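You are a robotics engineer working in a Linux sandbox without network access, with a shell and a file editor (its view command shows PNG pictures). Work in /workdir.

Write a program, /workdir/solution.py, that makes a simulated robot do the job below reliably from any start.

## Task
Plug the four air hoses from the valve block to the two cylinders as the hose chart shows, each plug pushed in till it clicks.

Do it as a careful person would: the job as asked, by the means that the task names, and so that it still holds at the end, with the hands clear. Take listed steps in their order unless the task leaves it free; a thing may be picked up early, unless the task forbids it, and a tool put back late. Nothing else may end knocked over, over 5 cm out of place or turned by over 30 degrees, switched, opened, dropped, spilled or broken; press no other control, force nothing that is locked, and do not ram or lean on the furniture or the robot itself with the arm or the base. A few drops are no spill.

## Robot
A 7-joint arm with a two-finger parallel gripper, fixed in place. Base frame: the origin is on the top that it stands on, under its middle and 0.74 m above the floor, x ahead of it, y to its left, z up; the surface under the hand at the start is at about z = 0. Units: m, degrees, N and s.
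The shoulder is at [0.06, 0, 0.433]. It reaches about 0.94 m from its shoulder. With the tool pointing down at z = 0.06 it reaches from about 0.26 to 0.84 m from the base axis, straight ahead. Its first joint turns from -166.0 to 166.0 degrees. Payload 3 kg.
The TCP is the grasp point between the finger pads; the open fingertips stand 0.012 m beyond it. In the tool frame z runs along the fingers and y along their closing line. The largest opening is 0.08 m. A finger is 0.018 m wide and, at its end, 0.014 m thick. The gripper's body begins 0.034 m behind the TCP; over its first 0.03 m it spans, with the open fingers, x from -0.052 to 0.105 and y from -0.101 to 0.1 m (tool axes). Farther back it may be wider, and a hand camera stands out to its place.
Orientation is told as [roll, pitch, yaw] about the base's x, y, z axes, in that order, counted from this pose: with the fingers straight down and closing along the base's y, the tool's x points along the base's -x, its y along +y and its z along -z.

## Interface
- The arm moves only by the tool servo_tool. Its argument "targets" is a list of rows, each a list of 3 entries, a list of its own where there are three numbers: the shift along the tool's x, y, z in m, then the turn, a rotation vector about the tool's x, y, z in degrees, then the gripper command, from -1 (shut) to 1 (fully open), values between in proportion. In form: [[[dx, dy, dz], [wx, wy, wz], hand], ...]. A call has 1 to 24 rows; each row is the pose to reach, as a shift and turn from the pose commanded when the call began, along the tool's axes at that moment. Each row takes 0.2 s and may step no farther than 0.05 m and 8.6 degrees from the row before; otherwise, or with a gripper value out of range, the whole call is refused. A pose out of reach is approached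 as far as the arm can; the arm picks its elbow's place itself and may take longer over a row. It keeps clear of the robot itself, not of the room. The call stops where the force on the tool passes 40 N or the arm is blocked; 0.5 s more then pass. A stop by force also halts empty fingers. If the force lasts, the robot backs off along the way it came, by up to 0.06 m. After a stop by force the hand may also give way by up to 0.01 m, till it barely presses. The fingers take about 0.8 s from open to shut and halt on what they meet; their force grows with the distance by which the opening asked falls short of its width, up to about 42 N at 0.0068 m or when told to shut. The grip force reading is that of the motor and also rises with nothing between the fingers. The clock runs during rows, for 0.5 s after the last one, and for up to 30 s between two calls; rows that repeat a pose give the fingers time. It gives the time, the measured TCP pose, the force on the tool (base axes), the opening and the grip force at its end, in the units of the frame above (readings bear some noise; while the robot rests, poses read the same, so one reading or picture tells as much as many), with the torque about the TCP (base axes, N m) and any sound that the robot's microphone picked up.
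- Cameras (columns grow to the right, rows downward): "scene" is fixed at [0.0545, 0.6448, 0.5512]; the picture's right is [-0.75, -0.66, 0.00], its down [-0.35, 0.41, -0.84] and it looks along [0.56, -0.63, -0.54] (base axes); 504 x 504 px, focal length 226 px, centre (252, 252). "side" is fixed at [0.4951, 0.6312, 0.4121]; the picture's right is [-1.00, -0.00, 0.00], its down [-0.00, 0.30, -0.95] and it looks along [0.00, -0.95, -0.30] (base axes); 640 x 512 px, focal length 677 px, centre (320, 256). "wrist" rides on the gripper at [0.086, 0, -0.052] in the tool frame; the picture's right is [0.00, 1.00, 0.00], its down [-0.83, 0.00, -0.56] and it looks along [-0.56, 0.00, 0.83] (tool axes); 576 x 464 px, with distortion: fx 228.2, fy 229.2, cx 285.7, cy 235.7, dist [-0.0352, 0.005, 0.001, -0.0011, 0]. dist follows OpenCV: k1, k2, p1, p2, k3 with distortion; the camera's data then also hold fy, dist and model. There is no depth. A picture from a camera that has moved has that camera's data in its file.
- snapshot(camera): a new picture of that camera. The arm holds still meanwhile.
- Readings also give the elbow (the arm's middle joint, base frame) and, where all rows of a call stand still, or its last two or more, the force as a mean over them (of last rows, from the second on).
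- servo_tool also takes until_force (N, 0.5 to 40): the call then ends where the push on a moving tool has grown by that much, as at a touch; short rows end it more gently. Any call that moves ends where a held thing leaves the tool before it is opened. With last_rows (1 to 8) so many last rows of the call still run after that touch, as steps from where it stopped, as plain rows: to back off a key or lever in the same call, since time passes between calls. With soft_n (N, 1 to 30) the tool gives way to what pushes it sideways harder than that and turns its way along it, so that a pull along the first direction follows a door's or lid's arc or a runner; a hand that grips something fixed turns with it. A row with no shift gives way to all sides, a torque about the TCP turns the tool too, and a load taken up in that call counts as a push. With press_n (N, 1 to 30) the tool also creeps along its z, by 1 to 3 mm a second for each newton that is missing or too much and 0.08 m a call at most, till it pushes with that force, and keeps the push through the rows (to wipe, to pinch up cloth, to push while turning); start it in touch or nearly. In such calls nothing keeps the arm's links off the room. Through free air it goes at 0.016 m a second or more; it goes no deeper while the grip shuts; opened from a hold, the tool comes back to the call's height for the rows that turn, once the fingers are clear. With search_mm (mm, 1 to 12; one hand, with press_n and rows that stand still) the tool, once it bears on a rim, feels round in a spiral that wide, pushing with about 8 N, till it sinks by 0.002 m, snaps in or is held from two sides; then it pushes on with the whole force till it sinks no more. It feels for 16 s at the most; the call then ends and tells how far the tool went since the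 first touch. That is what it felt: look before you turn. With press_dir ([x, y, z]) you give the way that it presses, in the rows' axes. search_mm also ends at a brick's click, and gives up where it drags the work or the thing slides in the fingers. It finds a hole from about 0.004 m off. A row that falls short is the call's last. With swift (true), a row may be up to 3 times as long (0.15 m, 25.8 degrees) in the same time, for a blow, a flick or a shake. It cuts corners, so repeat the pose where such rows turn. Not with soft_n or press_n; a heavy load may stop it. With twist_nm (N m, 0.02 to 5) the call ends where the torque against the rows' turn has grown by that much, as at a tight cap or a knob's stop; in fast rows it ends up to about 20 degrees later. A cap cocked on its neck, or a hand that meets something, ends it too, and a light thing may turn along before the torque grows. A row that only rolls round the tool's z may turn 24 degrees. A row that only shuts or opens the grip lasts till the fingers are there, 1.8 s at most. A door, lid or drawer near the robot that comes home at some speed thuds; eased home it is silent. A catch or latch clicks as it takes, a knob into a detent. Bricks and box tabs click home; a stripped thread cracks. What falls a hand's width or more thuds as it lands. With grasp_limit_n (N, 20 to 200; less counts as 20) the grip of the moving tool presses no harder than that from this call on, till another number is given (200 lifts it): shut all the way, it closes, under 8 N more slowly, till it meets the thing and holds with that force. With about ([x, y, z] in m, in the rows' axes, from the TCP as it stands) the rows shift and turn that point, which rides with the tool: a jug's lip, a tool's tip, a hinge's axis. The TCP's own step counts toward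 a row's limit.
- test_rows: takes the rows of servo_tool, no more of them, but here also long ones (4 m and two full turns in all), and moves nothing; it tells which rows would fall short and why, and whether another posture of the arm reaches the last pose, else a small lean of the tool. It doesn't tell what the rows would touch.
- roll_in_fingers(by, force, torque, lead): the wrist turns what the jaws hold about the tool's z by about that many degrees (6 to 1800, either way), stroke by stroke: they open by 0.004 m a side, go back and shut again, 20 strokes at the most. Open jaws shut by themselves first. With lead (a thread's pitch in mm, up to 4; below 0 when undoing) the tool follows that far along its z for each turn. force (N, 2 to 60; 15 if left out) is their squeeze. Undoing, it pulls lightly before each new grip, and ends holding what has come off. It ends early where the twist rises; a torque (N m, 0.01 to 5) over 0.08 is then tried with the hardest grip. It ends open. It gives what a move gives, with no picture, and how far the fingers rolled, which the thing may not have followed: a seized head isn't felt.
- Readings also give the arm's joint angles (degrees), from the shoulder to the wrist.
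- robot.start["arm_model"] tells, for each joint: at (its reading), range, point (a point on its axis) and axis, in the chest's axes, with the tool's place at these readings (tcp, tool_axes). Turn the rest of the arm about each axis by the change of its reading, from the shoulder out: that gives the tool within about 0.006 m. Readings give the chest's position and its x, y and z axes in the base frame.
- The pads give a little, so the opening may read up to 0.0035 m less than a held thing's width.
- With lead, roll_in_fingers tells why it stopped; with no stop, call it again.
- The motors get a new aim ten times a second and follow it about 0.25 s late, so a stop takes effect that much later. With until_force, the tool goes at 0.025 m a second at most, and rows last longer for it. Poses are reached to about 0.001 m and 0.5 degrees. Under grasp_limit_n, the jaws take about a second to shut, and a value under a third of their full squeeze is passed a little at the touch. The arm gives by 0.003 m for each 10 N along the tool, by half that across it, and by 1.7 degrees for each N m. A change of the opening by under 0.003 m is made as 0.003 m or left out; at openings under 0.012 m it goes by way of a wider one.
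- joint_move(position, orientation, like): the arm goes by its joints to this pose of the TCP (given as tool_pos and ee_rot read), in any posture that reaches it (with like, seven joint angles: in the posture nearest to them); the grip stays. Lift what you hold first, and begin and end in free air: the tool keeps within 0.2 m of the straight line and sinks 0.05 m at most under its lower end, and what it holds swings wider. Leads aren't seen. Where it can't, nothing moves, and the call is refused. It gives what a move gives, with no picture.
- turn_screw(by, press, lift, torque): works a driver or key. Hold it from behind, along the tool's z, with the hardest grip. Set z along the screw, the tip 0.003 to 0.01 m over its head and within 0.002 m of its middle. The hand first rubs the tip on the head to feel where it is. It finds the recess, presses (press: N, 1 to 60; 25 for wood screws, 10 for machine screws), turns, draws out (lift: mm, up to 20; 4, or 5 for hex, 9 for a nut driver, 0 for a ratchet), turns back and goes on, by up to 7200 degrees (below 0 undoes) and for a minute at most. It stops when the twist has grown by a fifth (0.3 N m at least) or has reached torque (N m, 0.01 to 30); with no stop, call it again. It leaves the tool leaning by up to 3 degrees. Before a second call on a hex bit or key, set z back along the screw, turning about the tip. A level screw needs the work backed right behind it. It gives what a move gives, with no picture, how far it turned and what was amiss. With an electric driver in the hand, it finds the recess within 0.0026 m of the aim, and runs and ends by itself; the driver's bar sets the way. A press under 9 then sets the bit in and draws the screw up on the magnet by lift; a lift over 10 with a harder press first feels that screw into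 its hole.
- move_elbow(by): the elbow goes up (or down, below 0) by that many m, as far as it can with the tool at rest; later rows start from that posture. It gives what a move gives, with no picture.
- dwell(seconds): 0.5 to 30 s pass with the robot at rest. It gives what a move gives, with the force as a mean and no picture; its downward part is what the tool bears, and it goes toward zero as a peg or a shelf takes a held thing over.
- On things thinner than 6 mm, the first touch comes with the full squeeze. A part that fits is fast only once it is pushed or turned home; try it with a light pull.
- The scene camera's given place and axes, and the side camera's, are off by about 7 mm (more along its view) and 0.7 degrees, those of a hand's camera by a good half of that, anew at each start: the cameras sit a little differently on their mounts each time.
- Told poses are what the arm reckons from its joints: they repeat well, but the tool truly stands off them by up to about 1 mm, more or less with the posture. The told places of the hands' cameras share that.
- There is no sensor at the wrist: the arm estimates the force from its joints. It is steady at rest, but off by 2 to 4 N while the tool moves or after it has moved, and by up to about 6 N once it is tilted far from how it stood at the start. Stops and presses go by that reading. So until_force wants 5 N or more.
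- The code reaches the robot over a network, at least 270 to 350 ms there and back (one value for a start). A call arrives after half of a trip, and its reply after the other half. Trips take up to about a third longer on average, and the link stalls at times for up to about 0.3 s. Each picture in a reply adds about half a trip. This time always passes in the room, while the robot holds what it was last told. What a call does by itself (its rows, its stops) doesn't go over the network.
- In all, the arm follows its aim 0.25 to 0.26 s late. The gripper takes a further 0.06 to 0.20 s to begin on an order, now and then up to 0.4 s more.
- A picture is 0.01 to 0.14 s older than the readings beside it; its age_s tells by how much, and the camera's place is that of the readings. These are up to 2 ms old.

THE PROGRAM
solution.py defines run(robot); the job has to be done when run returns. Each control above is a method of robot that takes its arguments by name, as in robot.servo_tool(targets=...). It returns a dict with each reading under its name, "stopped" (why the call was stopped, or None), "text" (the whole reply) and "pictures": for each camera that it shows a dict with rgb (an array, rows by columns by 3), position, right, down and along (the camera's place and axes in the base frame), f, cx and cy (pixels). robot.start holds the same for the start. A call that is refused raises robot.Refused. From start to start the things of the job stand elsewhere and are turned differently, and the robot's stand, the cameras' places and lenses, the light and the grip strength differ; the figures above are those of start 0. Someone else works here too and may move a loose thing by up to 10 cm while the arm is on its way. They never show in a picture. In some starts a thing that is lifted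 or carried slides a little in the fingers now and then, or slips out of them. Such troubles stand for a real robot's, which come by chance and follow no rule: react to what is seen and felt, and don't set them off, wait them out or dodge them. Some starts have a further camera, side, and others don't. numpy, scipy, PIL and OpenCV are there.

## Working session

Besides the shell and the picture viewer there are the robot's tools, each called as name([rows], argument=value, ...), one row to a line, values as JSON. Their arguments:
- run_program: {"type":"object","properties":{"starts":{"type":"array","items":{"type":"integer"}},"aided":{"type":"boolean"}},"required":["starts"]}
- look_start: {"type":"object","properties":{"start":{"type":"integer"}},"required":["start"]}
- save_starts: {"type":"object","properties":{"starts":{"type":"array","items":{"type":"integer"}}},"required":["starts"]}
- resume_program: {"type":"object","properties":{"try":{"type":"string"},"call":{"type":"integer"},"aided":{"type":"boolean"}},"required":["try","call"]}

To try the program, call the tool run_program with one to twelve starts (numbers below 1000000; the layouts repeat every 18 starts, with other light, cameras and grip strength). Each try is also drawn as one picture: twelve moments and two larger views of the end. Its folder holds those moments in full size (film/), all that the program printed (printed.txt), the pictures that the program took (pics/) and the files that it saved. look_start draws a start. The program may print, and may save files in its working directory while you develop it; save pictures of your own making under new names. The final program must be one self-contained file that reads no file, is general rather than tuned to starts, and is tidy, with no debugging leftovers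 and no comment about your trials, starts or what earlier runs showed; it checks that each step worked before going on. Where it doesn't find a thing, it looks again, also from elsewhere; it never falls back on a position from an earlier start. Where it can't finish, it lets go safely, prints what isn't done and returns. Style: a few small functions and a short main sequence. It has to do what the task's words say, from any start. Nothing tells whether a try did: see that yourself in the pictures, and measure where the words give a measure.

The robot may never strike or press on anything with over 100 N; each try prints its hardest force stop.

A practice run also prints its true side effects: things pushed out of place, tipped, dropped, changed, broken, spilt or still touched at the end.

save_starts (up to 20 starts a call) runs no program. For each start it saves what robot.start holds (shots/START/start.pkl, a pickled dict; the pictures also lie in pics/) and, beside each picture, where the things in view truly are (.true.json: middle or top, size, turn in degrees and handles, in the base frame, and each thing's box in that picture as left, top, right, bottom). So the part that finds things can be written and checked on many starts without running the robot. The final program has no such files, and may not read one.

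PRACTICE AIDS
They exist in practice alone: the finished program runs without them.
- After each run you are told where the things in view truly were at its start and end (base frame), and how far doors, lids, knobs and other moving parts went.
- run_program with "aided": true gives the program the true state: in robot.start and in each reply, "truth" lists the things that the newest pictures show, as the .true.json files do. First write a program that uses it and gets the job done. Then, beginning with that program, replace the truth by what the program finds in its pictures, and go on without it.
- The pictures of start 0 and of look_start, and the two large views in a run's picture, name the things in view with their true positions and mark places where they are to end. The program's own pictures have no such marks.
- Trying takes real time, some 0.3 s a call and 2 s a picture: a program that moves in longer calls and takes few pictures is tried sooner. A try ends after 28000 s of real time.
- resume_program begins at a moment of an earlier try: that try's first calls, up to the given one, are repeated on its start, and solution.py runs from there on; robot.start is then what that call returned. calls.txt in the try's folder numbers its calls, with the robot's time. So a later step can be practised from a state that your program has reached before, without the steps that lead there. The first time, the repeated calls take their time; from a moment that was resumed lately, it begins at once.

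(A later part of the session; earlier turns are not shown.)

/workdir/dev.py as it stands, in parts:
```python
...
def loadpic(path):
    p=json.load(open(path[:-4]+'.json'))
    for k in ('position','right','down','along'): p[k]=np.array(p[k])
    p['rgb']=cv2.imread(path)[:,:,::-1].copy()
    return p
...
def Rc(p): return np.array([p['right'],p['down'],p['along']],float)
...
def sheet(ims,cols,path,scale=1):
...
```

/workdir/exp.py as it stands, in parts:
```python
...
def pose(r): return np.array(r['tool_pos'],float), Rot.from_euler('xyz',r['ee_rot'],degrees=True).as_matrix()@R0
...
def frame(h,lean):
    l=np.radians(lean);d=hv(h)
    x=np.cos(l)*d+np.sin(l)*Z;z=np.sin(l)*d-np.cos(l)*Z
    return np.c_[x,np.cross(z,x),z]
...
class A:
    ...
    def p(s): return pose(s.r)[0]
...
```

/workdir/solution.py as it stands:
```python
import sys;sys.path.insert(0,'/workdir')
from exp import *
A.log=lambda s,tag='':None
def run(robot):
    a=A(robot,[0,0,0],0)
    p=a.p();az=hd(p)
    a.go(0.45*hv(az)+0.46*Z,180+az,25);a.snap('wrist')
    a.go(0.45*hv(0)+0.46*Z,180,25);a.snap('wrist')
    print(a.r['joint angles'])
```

```bash
mkdir -p /workdir/src; cd /workdir; cat > src/a_base.py <<'EOF'
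"""Plugs the four air hoses into the valve block and the cylinders as the hose chart shows.

Everything is found with the wrist camera. Lengths are in metres and angles in degrees.
The rail's frame has u along the sockets (left to right), n out of them, and z up.
A hand pose is a TCP position, a heading (where the camera's side faces) and a lean backwards.
"""
from dataclasses import dataclass

import cv2
import numpy as np
from scipy.optimize import least_squares, minimize
from scipy.spatial.transform import Rotation

UP = np.array([0.0, 0.0, 1.0])
COLOURS = ("red", "yellow", "blue", "green")

# The fixture, in the rail's frame.
SOCKET_U = np.array([-0.2075, -0.132, -0.066, -0.022, 0.022, 0.066, 0.132, 0.2075])
SOCKET_Z = 0.040
BLOCK_TOP, SOLENOID_TOP = 0.066, 0.090


class Trouble(Exception):
    """Something that the job cannot go on without is missing."""


# ---------------------------------------------------------------- geometry

def toward(heading):
    return np.array([np.cos(np.radians(heading)), np.sin(np.radians(heading)), 0.0])


def heading_of(vector):
    return float(np.degrees(np.arctan2(vector[1], vector[0])))


def nearest_turn(angle, centre):
    """The angle plus the whole turns that bring it closest to centre."""
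    return centre + (angle - centre + 180) % 360 - 180


def unit(vector):
    return vector / np.linalg.norm(vector, axis=-1, keepdims=True)


def hand_axes(heading, lean):
    """The tool's x, y and z axes as columns."""
    c, s = np.cos(np.radians(lean)), np.sin(np.radians(lean))
    x, z = c * toward(heading) + s * UP, s * toward(heading) - c * UP
    return np.column_stack([x, np.cross(z, x), z])


def grid(first, second):
    return np.stack(np.meshgrid(first, second), axis=-1)


def ramp(values, low, high):
    return np.clip((values - low) / (high - low), 0, 1)


@dataclass
class Rail:
    origin: np.ndarray  # on the bench, under the middle of the sockets' face
    facing: float       # heading of n

    @property
    def axes(self):
        return np.array([toward(self.facing + 90), toward(self.facing), UP])

    def to_base(self, u, n, z):
        return self.origin + np.stack(np.broadcast_arrays(u, n, z), axis=-1) @ self.axes

    def from_base(self, points):
        return (points - self.origin) @ self.axes.T


# ---------------------------------------------------------------- pictures

class View:
    """A picture from the wrist camera, with the hand's pose when it was taken."""

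    def __init__(self, picture, tcp, tool, opening, mount=np.zeros(6)):
        self.rgb = np.asarray(picture["rgb"])
        self.tcp, self.tool, self.opening = tcp, tool, opening
        self.told_place = np.array(picture["position"], float)
        self.told_axes = np.array([picture[k] for k in ("right", "down", "along")], float)
        self.lens = np.array([[picture["f"], 0, picture["cx"]],
                              [0, picture.get("fy", picture["f"]), picture["cy"]], [0, 0, 1]])
        self.dist = np.array(picture.get("dist", [0] * 5), float)
        self.remount(mount)
        self.free = self._free_of_hand()
        self.maps = colour_maps(self.rgb, self.free)

    def remount(self, mount):
        """Corrects the told camera pose by a shift and a turn in the camera's own axes."""
        self.place = self.told_place + mount[:3] @ self.told_axes
        self.axes = Rotation.from_rotvec(mount[3:]).as_matrix() @ self.told_axes

    def project(self, points):
        local = (points - self.place) @ self.axes.T
        depth = np.maximum(local[..., 2], 1e-3)
        x, y = np.clip(local[..., 0] / depth, -2, 2), np.clip(local[..., 1] / depth, -2, 2)
        k1, k2, p1, p2, k3 = self.dist
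        r2 = x * x + y * y
        gain = 1 + r2 * (k1 + r2 * (k2 + r2 * k3))
        bent = np.stack([x * gain + 2 * p1 * x * y + p2 * (r2 + 2 * x * x),
                         y * gain + 2 * p2 * x * y + p1 * (r2 + 2 * y * y)], axis=-1)
        return bent * np.diag(self.lens)[:2] + self.lens[:2, 2]

    def normalised(self, pixels):
        flat = cv2.undistortPoints(np.float64(pixels).reshape(-1, 1, 2), self.lens, self.dist)[:, 0]
        return unit(np.column_stack([flat, np.ones(len(flat))]))

    def on_level(self, pixels, z):
        rays = self.normalised(pixels) @ self.axes
        return self.place + rays * ((z - self.place[2]) / np.minimum(rays[:, 2:], -1e-3))

    def sample(self, name, points):
        """A colour map's values where the points show; points is rows x columns x 3."""
        return cv2.remap(self.maps[name], np.float32(self.project(points)), None, cv2.INTER_LINEAR)

    def _free_of_hand(self):
        free = np.ones(self.rgb.shape[:2], np.uint8)
        half = self.opening / 2
        parts = [[(x, side * (half + y), z) for x in (-0.012, 0.012) for y, z in outline]
                 for side in (-1, 1)
                 for outline in ([(-0.002, 0.014), (0.015, 0.014), (-0.002, -0.009), (0.02, -0.009)],
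                                 [(0.002, -0.007), (0.02, -0.007), (0.002, -0.036), (0.034, -0.036)])]
        for part in parts:
            pixels = self.project(self.tcp + np.array(part) @ self.tool.T)
            cv2.fillConvexPoly(free, cv2.convexHull(np.int32(pixels)), 0)
        free[int(self.project(self.tcp + self.tool @ [0.02, 0, -0.031])[1]):] = 0
        return free


def colour_maps(rgb, free):
    """How much each pixel looks like each hose colour, like wood, steel or something black."""
    image = cv2.GaussianBlur(np.float32(rgb), (0, 0), 0.7)
    red, green, blue = cv2.split(image)
    bright = image.max(axis=2)
    warmth = (red - blue) / (bright + 10)
    hue = (green - blue) / np.maximum(red - blue, 1)
    woody = (warmth > 0.25) & (hue > 0.35) & (hue < 0.68) & (free > 0)
    wood_hue, wood_bright = (np.median(hue[woody]), np.median(bright[woody])) if woody.any() else (0.53, 150)
    scale = bright + 0.08 * wood_bright
    off_wood = (green - blue - wood_hue * (red - blue)) / scale
    maps = {"red": ramp(-off_wood, 0.07, 0.22) * ramp((red - green) / scale, 0.2, 0.35),
            "yellow": ramp(off_wood, 0.025, 0.1) * ramp((red - blue) / scale, 0.25, 0.4)
            * ramp((red - green) / scale, -0.03, 0.04),
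            "blue": ramp((blue - red) / scale, 0.15, 0.45),
            "green": ramp((green - np.maximum(red, blue)) / scale, 0.02, 0.25),
            "wood": ramp(warmth, 0.15, 0.28) * ramp(abs(off_wood), 0.09, 0.04),
            "steel": ramp(warmth, 0.08, -0.02) * ramp(bright / wood_bright, 0.45, 0.7),
            "black": ramp(bright / wood_bright, 0.6, 0.35),
            "bright": bright / wood_bright,
            "seen": np.ones_like(bright)}
    return {name: np.float32(values * free) for name, values in maps.items()}

EOF
cat > src/c_rail.py <<'EOF'

# ---------------------------------------------------------------- finding the rail

def rail_marks():
    """Places (u, n, z) on and around the rail, by the colour map that they should show."""
    both = lambda us: [side * u for u in us for side in (-1, 1)]
    blocks = [(u + du, n, BLOCK_TOP) for u in both([0.132, 0.2075])
              for du in (-0.009, 0.009) for n in (-0.01, -0.04)]
    solenoids = [(u + du, n, SOLENOID_TOP) for u in both([0.022, 0.066])
                 for du in (-0.006, 0.006) for n in (-0.021, -0.04)]
    jaws = [(u, n, 0.03) for u in both([0.265, 0.29, 0.315]) for n in (-0.02, -0.04)]
    bench = [(u, n, 0.0) for u in np.linspace(-0.3, 0.3, 7) for n in (0.03, 0.06, -0.125)]
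    return [("steel", 1.5, blocks), ("black", 1.0, solenoids), ("black", 0.5, jaws), ("wood", 1.0, bench)]


def rail_match(view, rail):
    return sum(weight * view.sample(name, rail.to_base(*np.array(marks).T)[None]).mean()
               for name, weight, marks in rail_marks()) / 4


def search_rail(view, cell=0.006, span=0.9):
    """The best pose of the rail out of all places and turns on the bench."""
    steps = np.arange(-span, span, cell)
    floor = grid(view.tcp[0] + steps, view.tcp[1] + steps)
    pad, size = int(0.36 / cell), len(steps)
    layers = []
    for name, weight, marks in rail_marks():
        level = view.sample(name, np.dstack([floor, np.full((size, size), marks[0][2])]))
        layers.append((np.pad(cv2.blur(level, (2, 2)), pad) * weight / len(marks), np.array(marks)))
    best = (-1, None)
    for facing in np.arange(0, 360, 2.0):
        total = np.zeros((size, size), np.float32)
        for level, marks in layers:
            for x, y, _ in np.int32(np.round(marks @ Rail(0, facing).axes / cell)) + pad:
                total += level[y:y + size, x:x + size]
        if total.max() > best[0]:
            best = (total.max(), Rail(np.append(floor.reshape(-1, 2)[total.argmax()], 0), facing))
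    return best[1]


def refine_rail(view, rail):
    """The nearby pose that matches the picture best, and how well (0 to 1)."""
    moved = lambda x: Rail(rail.to_base(x[0] / 100, x[1] / 100, 0), rail.facing + x[2])
    fit = minimize(lambda x: -rail_match(view, moved(x)), np.zeros(3), method="Nelder-Mead",
                   options={"initial_simplex": np.vstack([np.zeros(3), np.eye(3)]) - 0.25, "xatol": 0.02})
    return moved(fit.x), -fit.fun


def facing_the_hoses(view, rail):
    """The rail looks much the same from behind: its front is where the hoses lie."""
    def hose_share(candidate):
        area = grid(np.arange(-0.3, 0.3, 0.002), np.arange(0.01, 0.28, 0.002))
        points = candidate.to_base(area[..., 0], area[..., 1], 0.003)
        on_wood = cv2.blur(view.sample("wood", points), (15, 15)) > 0.5
        return sum((view.sample(colour, points) * on_wood).sum() for colour in ("red", "blue", "green"))
    return max(rail, Rail(rail.to_base(0, -0.055, 0), rail.facing + 180), key=hose_share)

EOF
cat > build.py <<'EOF'
import glob,sys
src=''.join(open(f).read() for f in sorted(glob.glob('/workdir/src/*.py')))
open('/workdir/prog.py','w').write(src)
if len(sys.argv)>1: open('/workdir/solution.py','w').write(src+''.join('\n\n'+open(f).read() for f in sys.argv[1:] if f!='-'))
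EOF
cat >> dev.py <<'EOF'
CAM=np.array([[0,1,0],[-0.8267,0,-0.5626],[-0.5626,0,0.8267]])
def view(p,opening=0.08,mount=np.zeros(6)):
    import prog
    if isinstance(p,str): p=loadpic(p)
    tool=Rc(p).T@CAM;tcp=p['position']-tool@[0.0863,0,-0.0515]
    return prog.View(p,tcp,tool,opening,mount)
def drawrail(v,r,im):
    for name,w,m in __import__('prog').rail_marks():
        for x,y in v.project(r.to_base(*np.array(m).T)): cv2.circle(im,(int(round(x)),int(round(y))),1,{'steel':(0,255,255),'black':(255,0,255),'wood':(255,255,255)}[name],-1)
EOF
python3 build.py; cat > t1.py <<'EOF'
from dev import *
from prog import *
import time
ims=[]
fs=[f for s in [5004, 1003, 500500, 8, 5, 8080] for f in sorted(glob.glob(f'runs/007_start{s}/pics/*wrist.png'))[1:]]
for f in fs:
    v=view(f);t=time.time();r=search_rail(v);r2=facing_the_hoses(v,r);r3,s=refine_rail(v,r2)
    print(f,round(time.time()-t,1),r.facing,np.round(r3.origin,3),round(r3.facing,1),round(s,2))
    im=v.rgb.copy();im[v.free==0]//=2;drawrail(v,r3,im);ims.append(im)
sheet(ims[:4]+ims[8:12],4,'v/a.png',0.8)
EOF
python3 t1.py
```

```text
runs/007_start5004/pics/002_wrist.png 0.2 226.0 [ 0.325 -0.294  0.   ] 405.9 0.59
runs/007_start5004/pics/005_wrist.png 0.2 44.0 [ 0.395 -0.305  0.   ] 43.7 0.97
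runs/007_start1003/pics/002_wrist.png 0.2 92.0 [0.496 0.048 0.   ] 90.2 0.79
runs/007_start1003/pics/005_wrist.png 0.2 270.0 [0.494 0.053 0.   ] 449.6 0.8
runs/007_start500500/pics/002_wrist.png 0.2 44.0 [ 0.429 -0.269  0.   ] 44.5 0.86
runs/007_start500500/pics/004_wrist.png 0.2 44.0 [ 0.429 -0.284  0.   ] 44.6 0.92
runs/007_start8/pics/002_wrist.png 0.2 226.0 [ 0.422 -0.34   0.   ] 405.5 0.66
runs/007_start8/pics/004_wrist.png 0.2 48.0 [ 0.425 -0.335  0.   ] 47.9 0.7
runs/007_start5/pics/002_wrist.png 0.2 44.0 [ 0.365 -0.339  0.   ] 43.9 0.94
runs/007_start5/pics/004_wrist.png 0.2 44.0 [ 0.365 -0.337  0.   ] 44.4 0.94
runs/007_start8080/pics/002_wrist.png 0.2 270.0 [0.498 0.002 0.   ] 449.7 0.88
runs/007_start8080/pics/004_wrist.png 0.2 270.0 [0.5   0.002 0.   ] 449.5 0.89
```

View /workdir/v/a.png

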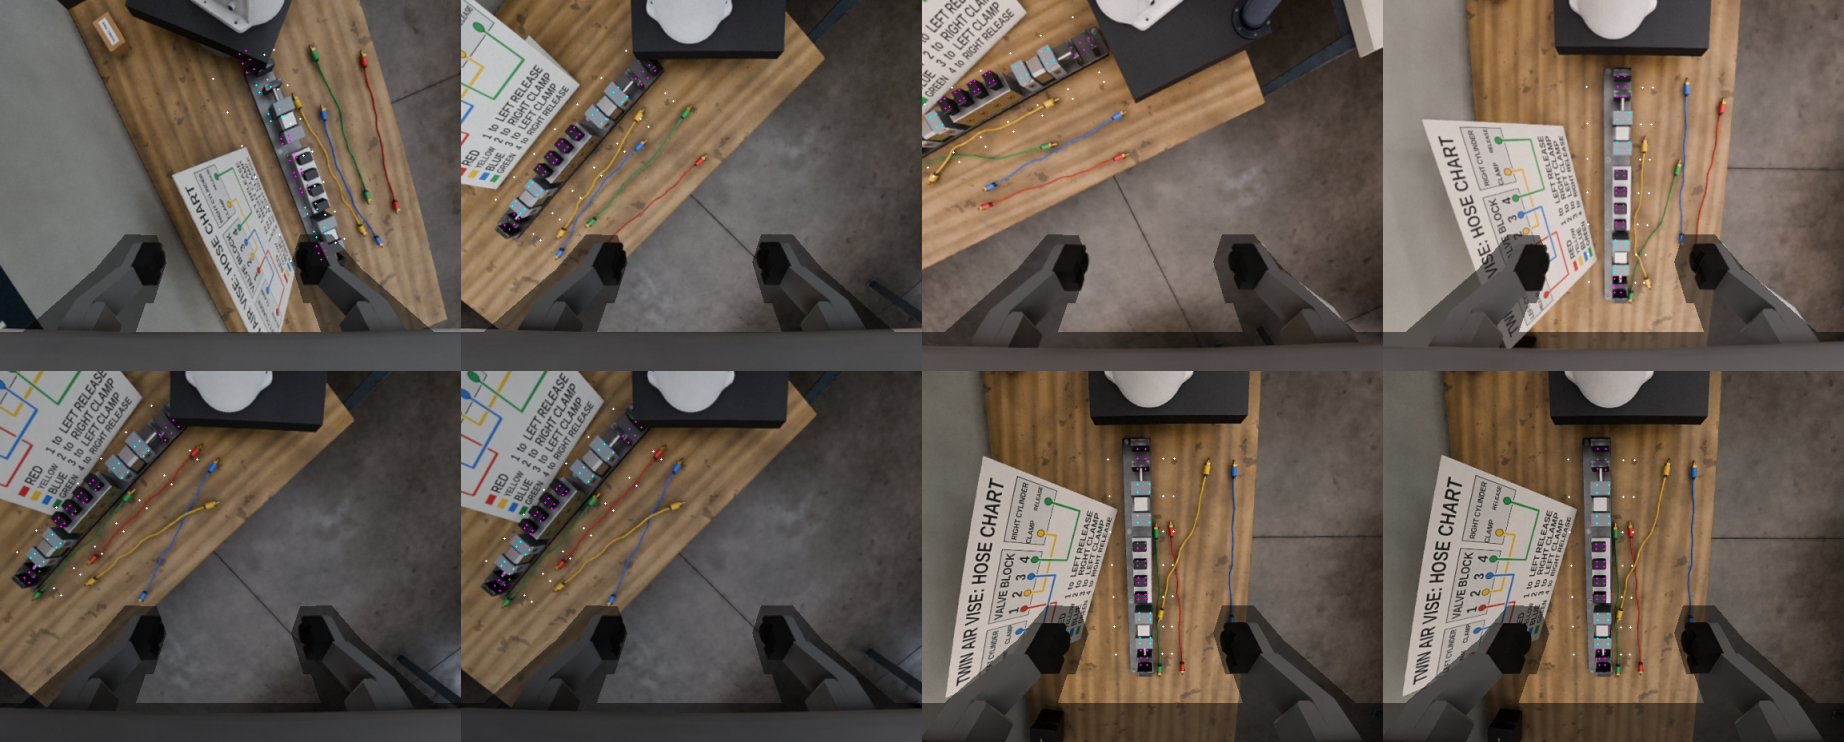

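```bash
cd /workdir; sed -i 's/"steel": ramp(warmth, 0.08, -0.02)/"steel": ramp(warmth, 0.17, 0.05)/' src/a_base.py
cat > src/b_arm.py <<'EOF'

# ---------------------------------------------------------------- the arm

class Arm:
    """Moves the hand. Rows count from the commanded pose, so that pose is tracked as the aim."""

    def __init__(self, robot):
        self.robot = robot
        self.mount = np.zeros(6)
        self.heard = ""
        self.note(robot.start)
        self.opening = self.width
        self.heading = nearest_turn(heading_of(self.tool[:, 0]), 180)
        self.resync()

    def note(self, reply):
        self.tcp = np.array(reply["tool_pos"], float)
        self.tool = Rotation.from_euler("xyz", reply["ee_rot"], degrees=True).as_matrix() * [-1, 1, -1]
        self.width = reply["width"]
        self.joints = np.array(reply["joint angles"], float)
        self.force = np.array(reply.get("mean force", reply["wrist_force"]), float)
        self.heard += str(reply.get("heard", ""))
        self.reply = reply

    def resync(self):
        self.aim, self.aim_axes = self.tcp, self.tool
        self.heading = nearest_turn(heading_of(self.tool[:, 0]), self.heading)
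        self.lean = float(np.degrees(np.arcsin(self.tool[2, 0])))

    def rows(self, poses):
        hand = float(np.clip(self.opening / 0.04 - 1, -1, 1))
        return [[((position - self.aim) @ self.aim_axes).tolist(),
                 Rotation.from_matrix(self.aim_axes.T @ hand_axes(heading, lean)).as_rotvec(True).tolist(), hand]
                for position, heading, lean in poses]

    def path(self, stations, step, turn):
        """Evenly spaced poses from the aim through the stations (position, heading, lean)."""
        poses, last = [], np.array([*self.aim, self.heading, self.lean])
        for position, heading, lean in stations:
            change = np.array([*position, heading, lean]) - last
            count = int(max(np.linalg.norm(change[:3]) / step, np.linalg.norm(change[3:]) / turn) - 1e-6) + 1
            poses += [last + change * k / count for k in range(1, count + 1)]
            last = poses[-1]
        return [(pose[:3], pose[3], pose[4]) for pose in poses]

    def follow(self, stations, step=0.04, turn=7.0, hold=0, **options):
        """Runs through the stations; False if the arm was stopped or fell short."""
        poses = self.path(stations, step, turn)
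        poses += poses[-1:] * hold
        for first in range(0, len(poses), 24):
            part = poses[first:first + 24]
            self.note(self.robot.servo_tool(targets=self.rows(part), **options))
            self.aim, self.heading, self.lean = part[-1]
            self.aim_axes = hand_axes(self.heading, self.lean)
            if self.reply["stopped"] or "press_n" in options:
                self.resync()
                return not self.reply["stopped"]
        return True

    def move(self, position, heading=None, lean=None, **options):
        return self.follow([(position, self.heading if heading is None else heading,
                             self.lean if lean is None else lean)], **options)

    def grip(self, opening, **options):
        self.opening = opening
        self.move(self.aim, hold=1, **options)

    def look(self):
        picture = self.robot.snapshot(camera="wrist")["pictures"]["wrist"]
        return View(picture, self.tcp, self.tool, self.width, self.mount)

EOF
cat > tail.py <<'EOF'
def run(robot):
    arm=Arm(robot)
    arm.move(np.array([0.45,0,0.46]),180,25)
    v=arm.look();rail,s=refine_rail(v,facing_the_hoses(v,search_rail(v)));print(rail,s)
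    h=nearest_turn(rail.facing+180,225)
    arm.move(rail.to_base(0,0.2,0.33),h,30)
    v=arm.look();rail,s=refine_rail(v,facing_the_hoses(v,search_rail(v)));print(rail,s)
    h=nearest_turn(rail.facing+180,225)
    for u,n,z,dh,l in [(0,0.2,0.3,0,72),(-0.15,0.14,0.12,0,62),(0,0.14,0.12,0,62),(0.15,0.14,0.12,0,62),(0.1,0.17,0.2,-60,30),(0.17,0.21,0.2,0,28),(-0.17,0.21,0.2,0,28),(-0.1,0.17,0.2,60,30)]:
        ok=arm.move(rail.to_base(u,n,z),h+dh,l);arm.look()
        if not ok: print(u,n,z,arm.reply['stopped'])
EOF
python3 build.py tail.py
```

```text
(no output)
```

run_program(starts=[1,2,3,4,5,6,7,8,9])

```text
start 1: the program ran to its end; ended at 31 s after 20 calls; force stops 0; side effects: none; picture: runs/008_start1/film.png
truly, at the start (base frame, m): blue air hose middle [0.55, -0.153, 0.005]; blue hose plug middle [0.717, -0.303, 0.008], turned -132.0 degrees; blue hose plug middle [0.398, 0.011, 0.008], turned 41.0 degrees; red air hose middle [0.601, -0.203, 0.003]; red hose plug middle [0.743, -0.373, 0.008], turned -32.0 degrees; red hose plug middle [0.464, -0.027, 0.008], turned -44.0 degrees; green air hose middle [0.456, -0.342, 0.003]; green hose plug middle [0.627, -0.487, 0.008], turned -43.0 degrees; green hose plug middle [0.285, -0.198, 0.008], turned -42.0 degrees; yellow air hose middle [0.447, -0.207, 0.003]; yellow hose plug middle [0.602, -0.369, 0.008], turned -60.0 degrees; yellow hose plug middle [0.291, -0.046, 0.008], turned -54.0 degrees
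truly, at the end (base frame, m): blue air hose middle [0.55, -0.153, 0.005]; blue hose plug middle [0.717, -0.303, 0.008], turned -132.0 degrees; blue hose plug middle [0.398, 0.011, 0.008], turned 41.0 degrees; red air hose middle [0.601, -0.203, 0.003]; red hose plug middle [0.743, -0.373, 0.008], turned -32.0 degrees; red hose plug middle [0.464, -0.027, 0.008], turned -44.0 degrees; green air hose middle [0.456, -0.342, 0.003]; green hose plug middle [0.627, -0.487, 0.008], turned -43.0 degrees; green hose plug middle [0.285, -0.198, 0.008], turned -42.0 degrees; yellow air hose middle [0.447, -0.207, 0.003]; yellow hose plug middle [0.602, -0.369, 0.008], turned -60.0 degrees; yellow hose plug middle [0.291, -0.046, 0.008], turned -54.0 degrees
Rail(origin=array([ 0.42996742, -0.35764434,  0.        ]), facing=np.float64(46.368869430470326)) 0.9161960482597351
Rail(origin=array([ 0.426936  , -0.35662954,  0.        ]), facing=np.float64(44.49699887268341)) 0.9746220111846924

start 2: the program ran to its end; ended at 29 s after 20 calls; force stops 0; side effects: none; picture: runs/008_start2/film.png
truly, at the start (base frame, m): blue air hose middle [0.642, -0.259, 0.003]; blue hose plug middle [0.788, -0.429, 0.008], turned -42.0 degrees; blue hose plug middle [0.496, -0.089, 0.008], turned -56.0 degrees; red air hose middle [0.568, -0.19, 0.004]; red hose plug middle [0.726, -0.349, 0.008], turned 137.0 degrees; red hose plug middle [0.416, -0.026, 0.008], turned -50.0 degrees; green air hose middle [0.416, -0.289, 0.003]; green hose plug middle [0.568, -0.454, 0.008], turned -51.0 degrees; green hose plug middle [0.264, -0.125, 0.008], turned -50.0 degrees; yellow air hose middle [0.544, -0.345, 0.003]; yellow hose plug middle [0.714, -0.491, 0.008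], turned -54.0 degrees; yellow hose plug middle [0.375, -0.199, 0.008], turned -48.0 degrees; hose chart middle [0.178, -0.454, 0.133], turned 149.0 degrees
truly, at the end (base frame, m): blue air hose middle [0.642, -0.259, 0.003]; blue hose plug middle [0.788, -0.429, 0.008], turned -42.0 degrees; blue hose plug middle [0.496, -0.089, 0.008], turned -56.0 degrees; red air hose middle [0.568, -0.19, 0.004]; red hose plug middle [0.726, -0.349, 0.008], turned 137.0 degrees; red hose plug middle [0.416, -0.026, 0.008], turned -50.0 degrees; green air hose middle [0.416, -0.289, 0.003]; green hose plug middle [0.568, -0.454, 0.008], turned -51.0 degrees; green hose plug middle [0.264, -0.125, 0.008], turned -50.0 degrees; yellow air hose middle [0.544, -0.345, 0.003]; yellow hose plug middle [0.714, -0.491, 0.008], turned -54.0 degrees; yellow hose plug middle [0.375, -0.199, 0.008], turned -48.0 degrees
Rail(origin=array([ 0.42198716, -0.35204813,  0.        ]), facing=np.float64(46.7949141030264)) 0.9289324283599854
Rail(origin=array([ 0.4169858 , -0.36213901,  0.        ]), facing=np.float64(45.4283241529917)) 0.9785658121109009

start 3: the program ran to its end; ended at 28 s after 20 calls; force stops 0; side effects: none; picture: runs/008_start3/film.png
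truly, at the start (base frame, m): blue air hose middle [0.617, -0.185, 0.003]; blue hose plug middle [0.785, -0.334, 0.008], turned -46.0 degrees; blue hose plug middle [0.45, -0.036, 0.008], turned -46.0 degrees; red air hose middle [0.467, -0.168, 0.005]; red hose plug middle [0.673, -0.191, 0.008], turned -166.0 degrees; red hose plug middle [0.292, -0.04, 0.008], turned -93.0 degrees; green air hose middle [0.368, -0.243, 0.003]; green hose plug middle [0.527, -0.4, 0.008], turned -48.0 degrees; green hose plug middle [0.209, -0.085, 0.008], turned -47.0 degrees; yellow air hose middle [0.504, -0.247, 0.004]; yellow hose plug middle [0.659, -0.406, 0.008], turned -81.0 degrees; yellow hose plug middle [0.319, -0.13, 0.008], turned 157.0 degrees
truly, at the end (base frame, m): blue air hose middle [0.617, -0.185, 0.003]; blue hose plug middle [0.785, -0.334, 0.008], turned -46.0 degrees; blue hose plug middle [0.45, -0.036, 0.008], turned -46.0 degrees; red air hose middle [0.467, -0.168, 0.005]; red hose plug middle [0.673, -0.191, 0.008], turned -166.0 degrees; red hose plug middle [0.292, -0.04, 0.008], turned -93.0 degrees; green air hose middle [0.368, -0.243, 0.003]; green hose plug middle [0.527, -0.4, 0.008], turned -48.0 degrees; green hose plug middle [0.209, -0.085, 0.008], turned -47.0 degrees; yellow air hose middle [0.504, -0.247, 0.004]; yellow hose plug middle [0.659, -0.406, 0.008], turned -81.0 degrees; yellow hose plug middle [0.319, -0.13, 0.008], turned 157.0 degrees; hose chart middle [0.287, -0.584, 0.133], turned 122.0 degrees
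Rail(origin=array([ 0.38250118, -0.32275211,  0.        ]), facing=np.float64(44.513482656954565)) 0.9575226902961731
Rail(origin=array([ 0.3790199, -0.3270748,  0.       ]), facing=np.float64(45.850968864524944)) 0.9960158467292786

start 4: the program ran to its end; ended at 31 s after 20 calls; force stops 0; side effects: none; picture: runs/008_start4/film.png
truly, at the start (base frame, m): blue air hose middle [0.589, -0.276, 0.003]; blue hose plug middle [0.729, -0.452, 0.008], turned -51.0 degrees; blue hose plug middle [0.451, -0.1, 0.008], turned -45.0 degrees; red air hose middle [0.546, -0.228, 0.008]; red hose plug middle [0.705, -0.375, 0.008], turned -125.0 degrees; red hose plug middle [0.468, -0.03, 0.005], turned 8.0 degrees; green air hose middle [0.399, -0.162, 0.003]; green hose plug middle [0.532, -0.343, 0.008], turned -62.0 degrees; green hose plug middle [0.273, 0.023, 0.008], turned -67.0 degrees; yellow air hose middle [0.492, -0.36, 0.003]; yellow hose plug middle [0.668, -0.5, 0.008], turned -52.0 degrees; yellow hose plug middle [0.317, -0.221, 0.008], turned -46.0 degrees
truly, at the end (base frame, m): blue air hose middle [0.589, -0.276, 0.003]; blue hose plug middle [0.729, -0.452, 0.008], turned -51.0 degrees; blue hose plug middle [0.451, -0.1, 0.008], turned -45.0 degrees; red air hose middle [0.546, -0.228, 0.008]; red hose plug middle [0.705, -0.375, 0.008], turned -125.0 degrees; red hose plug middle [0.468, -0.03, 0.005], turned 8.0 degrees; green air hose middle [0.399, -0.162, 0.003]; green hose plug middle [0.532, -0.343, 0.008], turned -62.0 degrees; green hose plug middle [0.273, 0.023, 0.008], turned -67.0 degrees; yellow air hose middle [0.492, -0.36, 0.003]; yellow hose plug middle [0.668, -0.5, 0.008], turned -52.0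 degrees; yellow hose plug middle [0.317, -0.221, 0.008], turned -46.0 degrees; hose chart middle [0.143, -0.44, 0.133], turned 138.0 degrees
Rail(origin=array([ 0.36250003, -0.34930545,  0.        ]), facing=np.float64(42.45903547384635)) 0.9565139412879944
Rail(origin=array([ 0.35867241, -0.34433811,  0.        ]), facing=np.float64(43.55849251648627)) 0.97285395860672

start 5: the program ran to its end; ended at 29 s after 20 calls; force stops 0; side effects: none; picture: runs/008_start5/film.png
truly, at the start (base frame, m): blue air hose middle [0.411, -0.146, 0.003]; blue hose plug middle [0.609, -0.25, 0.008], turned -43.0 degrees; blue hose plug middle [0.215, -0.037, 0.008], turned -63.0 degrees; red air hose middle [0.337, -0.243, 0.003]; red hose plug middle [0.496, -0.4, 0.008], turned -49.0 degrees; red hose plug middle [0.178, -0.086, 0.008], turned -53.0 degrees; green air hose middle [0.462, -0.437, 0.003]; green hose plug middle [0.62, -0.596, 0.008], turned -49.0 degrees; green hose plug middle [0.304, -0.278, 0.008], turned -47.0 degrees; yellow air hose middle [0.433, -0.232, 0.005]; yellow hose plug middle [0.566, -0.412, 0.008], turned -74.0 degrees; yellow hose plug middle [0.321, -0.039, 0.008], turned 111.0 degrees
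truly, at the end (base frame, m): blue air hose middle [0.411, -0.146, 0.003]; blue hose plug middle [0.609, -0.25, 0.008], turned -43.0 degrees; blue hose plug middle [0.215, -0.037, 0.008], turned -63.0 degrees; red air hose middle [0.337, -0.243, 0.003]; red hose plug middle [0.496, -0.4, 0.008], turned -49.0 degrees; red hose plug middle [0.178, -0.086, 0.008], turned -53.0 degrees; green air hose middle [0.462, -0.437, 0.003]; green hose plug middle [0.62, -0.596, 0.008], turned -49.0 degrees; green hose plug middle [0.304, -0.278, 0.008], turned -47.0 degrees; yellow air hose middle [0.433, -0.232, 0.005]; yellow hose plug middle [0.566, -0.412, 0.008], turned -74.0 degrees; yellow hose plug middle [0.321, -0.039, 0.008], turned 111.0 degrees; hose chart middle [0.148, -0.444, 0.133], turned 141.0 degrees
Rail(origin=array([ 0.36462463, -0.33568375,  0.        ]), facing=np.float64(44.37626869241777)) 0.9473499059677124
Rail(origin=array([ 0.36395865, -0.34050938,  0.        ]), facing=np.float64(44.76069667306048)) 0.9540537595748901

start 6: the program ran to its end; ended at 27 s after 20 calls; force stops 0; side effects: none; picture: runs/008_start6/film.png
truly, at the start (base frame, m): blue air hose middle [0.545, -0.236, 0.005]; blue hose plug middle [0.723, -0.371, 0.008], turned -74.0 degrees; blue hose plug middle [0.348, -0.131, 0.008], turned 1.0 degrees; red air hose middle [0.473, -0.167, 0.003]; red hose plug middle [0.622, -0.333, 0.008], turned -48.0 degrees; red hose plug middle [0.32, -0.004, 0.008], turned -46.0 degrees; green air hose middle [0.484, -0.341, 0.003]; green hose plug middle [0.667, -0.47, 0.008], turned -38.0 degrees; green hose plug middle [0.3, -0.213, 0.008], turned -37.0 degrees; yellow air hose middle [0.353, -0.332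, 0.003]; yellow hose plug middle [0.513, -0.488, 0.008], turned -58.0 degrees; yellow hose plug middle [0.192, -0.176, 0.008], turned -52.0 degrees
truly, at the end (base frame, m): blue air hose middle [0.545, -0.236, 0.005]; blue hose plug middle [0.723, -0.371, 0.008], turned -74.0 degrees; blue hose plug middle [0.348, -0.131, 0.008], turned 1.0 degrees; red air hose middle [0.473, -0.167, 0.003]; red hose plug middle [0.622, -0.333, 0.008], turned -48.0 degrees; red hose plug middle [0.32, -0.004, 0.008], turned -46.0 degrees; green air hose middle [0.484, -0.341, 0.003]; green hose plug middle [0.667, -0.47, 0.008], turned -38.0 degrees; green hose plug middle [0.3, -0.213, 0.008], turned -37.0 degrees; yellow air hose middle [0.353, -0.332, 0.003]; yellow hose plug middle [0.513, -0.488, 0.008], turned -58.0 degrees; yellow hose plug middle [0.192, -0.176, 0.008], turned -52.0 degrees
Rail(origin=array([ 0.35739886, -0.35735976,  0.        ]), facing=np.float64(46.96642478730471)) 0.9750506281852722
Rail(origin=array([ 0.3615329 , -0.35872417,  0.        ]), facing=np.float64(46.445939186626426)) 0.9877893924713135

start 7: the program ran to its end; ended at 28 s after 20 calls; force stops 0; side effects: none; picture: runs/008_start7/film.png
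truly, at the start (base frame, m): blue air hose middle [0.435, -0.114, 0.003]; blue hose plug middle [0.62, -0.24, 0.008], turned -42.0 degrees; blue hose plug middle [0.25, 0.012, 0.008], turned -39.0 degrees; red air hose middle [0.368, -0.173, 0.005]; red hose plug middle [0.494, -0.358, 0.008], turned 134.0 degrees; red hose plug middle [0.213, -0.014, 0.008], turned -33.0 degrees; green air hose middle [0.515, -0.299, 0.003]; green hose plug middle [0.648, -0.479, 0.008], turned -58.0 degrees; green hose plug middle [0.381, -0.119, 0.008], turned -56.0 degrees; yellow air hose middle [0.396, -0.241, 0.004]; yellow hose plug middle [0.583, -0.363, 0.008], turned 135.0 degrees; yellow hose plug middle [0.213, -0.116, 0.008], turned -48.0 degrees; hose chart middle [0.222, -0.475, 0.133], turned 150.0 degrees
truly, at the end (base frame, m): blue air hose middle [0.435, -0.114, 0.003]; blue hose plug middle [0.62, -0.24, 0.008], turned -42.0 degrees; blue hose plug middle [0.25, 0.012, 0.008], turned -39.0 degrees; red air hose middle [0.368, -0.173, 0.005]; red hose plug middle [0.494, -0.358, 0.008], turned 134.0 degrees; red hose plug middle [0.213, -0.014, 0.008], turned -33.0 degrees; green air hose middle [0.515, -0.299, 0.003]; green hose plug middle [0.648, -0.479, 0.008], turned -58.0 degrees; green hose plug middle [0.381, -0.119, 0.008], turned -56.0 degrees; yellow air hose middle [0.396, -0.241, 0.004]; yellow hose plug middle [0.583, -0.363, 0.008], turned 135.0 degrees; yellow hose plug middle [0.213, -0.116, 0.008], turned -48.0 degrees; hose chart middle [0.222, -0.475, 0.133], turned 150.0 degrees
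Rail(origin=array([ 0.38712117, -0.31477826,  0.        ]), facing=np.float64(45.902368152655626)) 0.9349757432937622
Rail(origin=array([ 0.392881  , -0.32094337,  0.        ]), facing=np.float64(44.26106493070643)) 0.9807459712028503

start 8: the program ran to its end; ended at 28 s after 20 calls; force stops 0; side effects: none; picture: runs/008_start8/film.png
truly, at the start (base frame, m): blue air hose middle [0.581, -0.177, 0.003]; blue hose plug middle [0.737, -0.338, 0.008], turned -53.0 degrees; blue hose plug middle [0.426, -0.016, 0.008], turned -50.0 degrees; red air hose middle [0.582, -0.29, 0.003]; red hose plug middle [0.762, -0.424, 0.008], turned -40.0 degrees; red hose plug middle [0.403, -0.156, 0.008], turned -45.0 degrees; green air hose middle [0.449, -0.273, 0.008]; green hose plug middle [0.591, -0.438, 0.008], turned 44.0 degrees; green hose plug middle [0.301, -0.216, 0.063], turned -26.0 degrees; yellow air hose middle [0.427, -0.287, 0.003]; yellow hose plug middle [0.578, -0.453, 0.008], turned -59.0 degrees; yellow hose plug middle [0.276, -0.122, 0.008], turned -55.0 degrees
truly, at the end (base frame, m): blue air hose middle [0.581, -0.177, 0.003]; blue hose plug middle [0.737, -0.338, 0.008], turned -53.0 degrees; blue hose plug middle [0.426, -0.016, 0.008], turned -50.0 degrees; red air hose middle [0.582, -0.29, 0.003]; red hose plug middle [0.762, -0.424, 0.008], turned -40.0 degrees; red hose plug middle [0.403, -0.156, 0.008], turned -45.0 degrees; green air hose middle [0.449, -0.273, 0.008]; green hose plug middle [0.591, -0.438, 0.008], turned 44.0 degrees; green hose plug middle [0.301, -0.216, 0.063], turned -26.0 degrees; yellow air hose middle [0.427, -0.287, 0.003]; yellow hose plug middle [0.578, -0.453, 0.008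], turned -59.0 degrees; yellow hose plug middle [0.276, -0.122, 0.008], turned -55.0 degrees
Rail(origin=array([ 0.42230441, -0.33745744,  0.        ]), facing=np.float64(46.209056425516394)) 0.9066200256347656
Rail(origin=array([ 0.42916851, -0.34773167,  0.        ]), facing=np.float64(45.295647033497836)) 0.981911301612854

start 9: the program ran to its end; ended at 30 s after 20 calls; force stops 0; side effects: none; picture: runs/008_start9/film.png
truly, at the start (base frame, m): blue air hose middle [0.543, -0.143, 0.003]; blue hose plug middle [0.697, -0.305, 0.008], turned -53.0 degrees; blue hose plug middle [0.389, 0.02, 0.008], turned -51.0 degrees; red air hose middle [0.405, -0.185, 0.003]; red hose plug middle [0.603, -0.288, 0.008], turned -41.0 degrees; red hose plug middle [0.206, -0.082, 0.008], turned -51.0 degrees; green air hose middle [0.414, -0.208, 0.006]; green hose plug middle [0.519, -0.405, 0.008], turned -29.0 degrees; green hose plug middle [0.305, -0.013, 0.008], turned -58.0 degrees; yellow air hose middle [0.464, -0.292, 0.003]; yellow hose plug middle [0.624, -0.45, 0.008], turned -58.0 degrees; yellow hose plug middle [0.3, -0.14, 0.008], turned -46.0 degrees; hose chart middle [0.202, -0.439, 0.133], turned 132.0 degrees
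truly, at the end (base frame, m): blue air hose middle [0.543, -0.143, 0.003]; blue hose plug middle [0.697, -0.305, 0.008], turned -53.0 degrees; blue hose plug middle [0.389, 0.02, 0.008], turned -51.0 degrees; red air hose middle [0.405, -0.185, 0.003]; red hose plug middle [0.603, -0.288, 0.008], turned -41.0 degrees; red hose plug middle [0.206, -0.082, 0.008], turned -51.0 degrees; green air hose middle [0.414, -0.208, 0.006]; green hose plug middle [0.519, -0.405, 0.008], turned -29.0 degrees; green hose plug middle [0.305, -0.013, 0.008], turned -58.0 degrees; yellow air hose middle [0.464, -0.292, 0.003]; yellow hose plug middle [0.624, -0.45, 0.008], turned -58.0 degrees; yellow hose plug middle [0.3, -0.14, 0.008], turned -46.0 degrees; hose chart middle [0.202, -0.439, 0.133], turned 132.0 degrees
Rail(origin=array([ 0.42544145, -0.3506403 ,  0.        ]), facing=np.float64(43.65105449607025)) 0.8994184732437134
Rail(origin=array([ 0.4322197 , -0.35463345,  0.        ]), facing=np.float64(43.463482672044066)) 0.96558678150177
```

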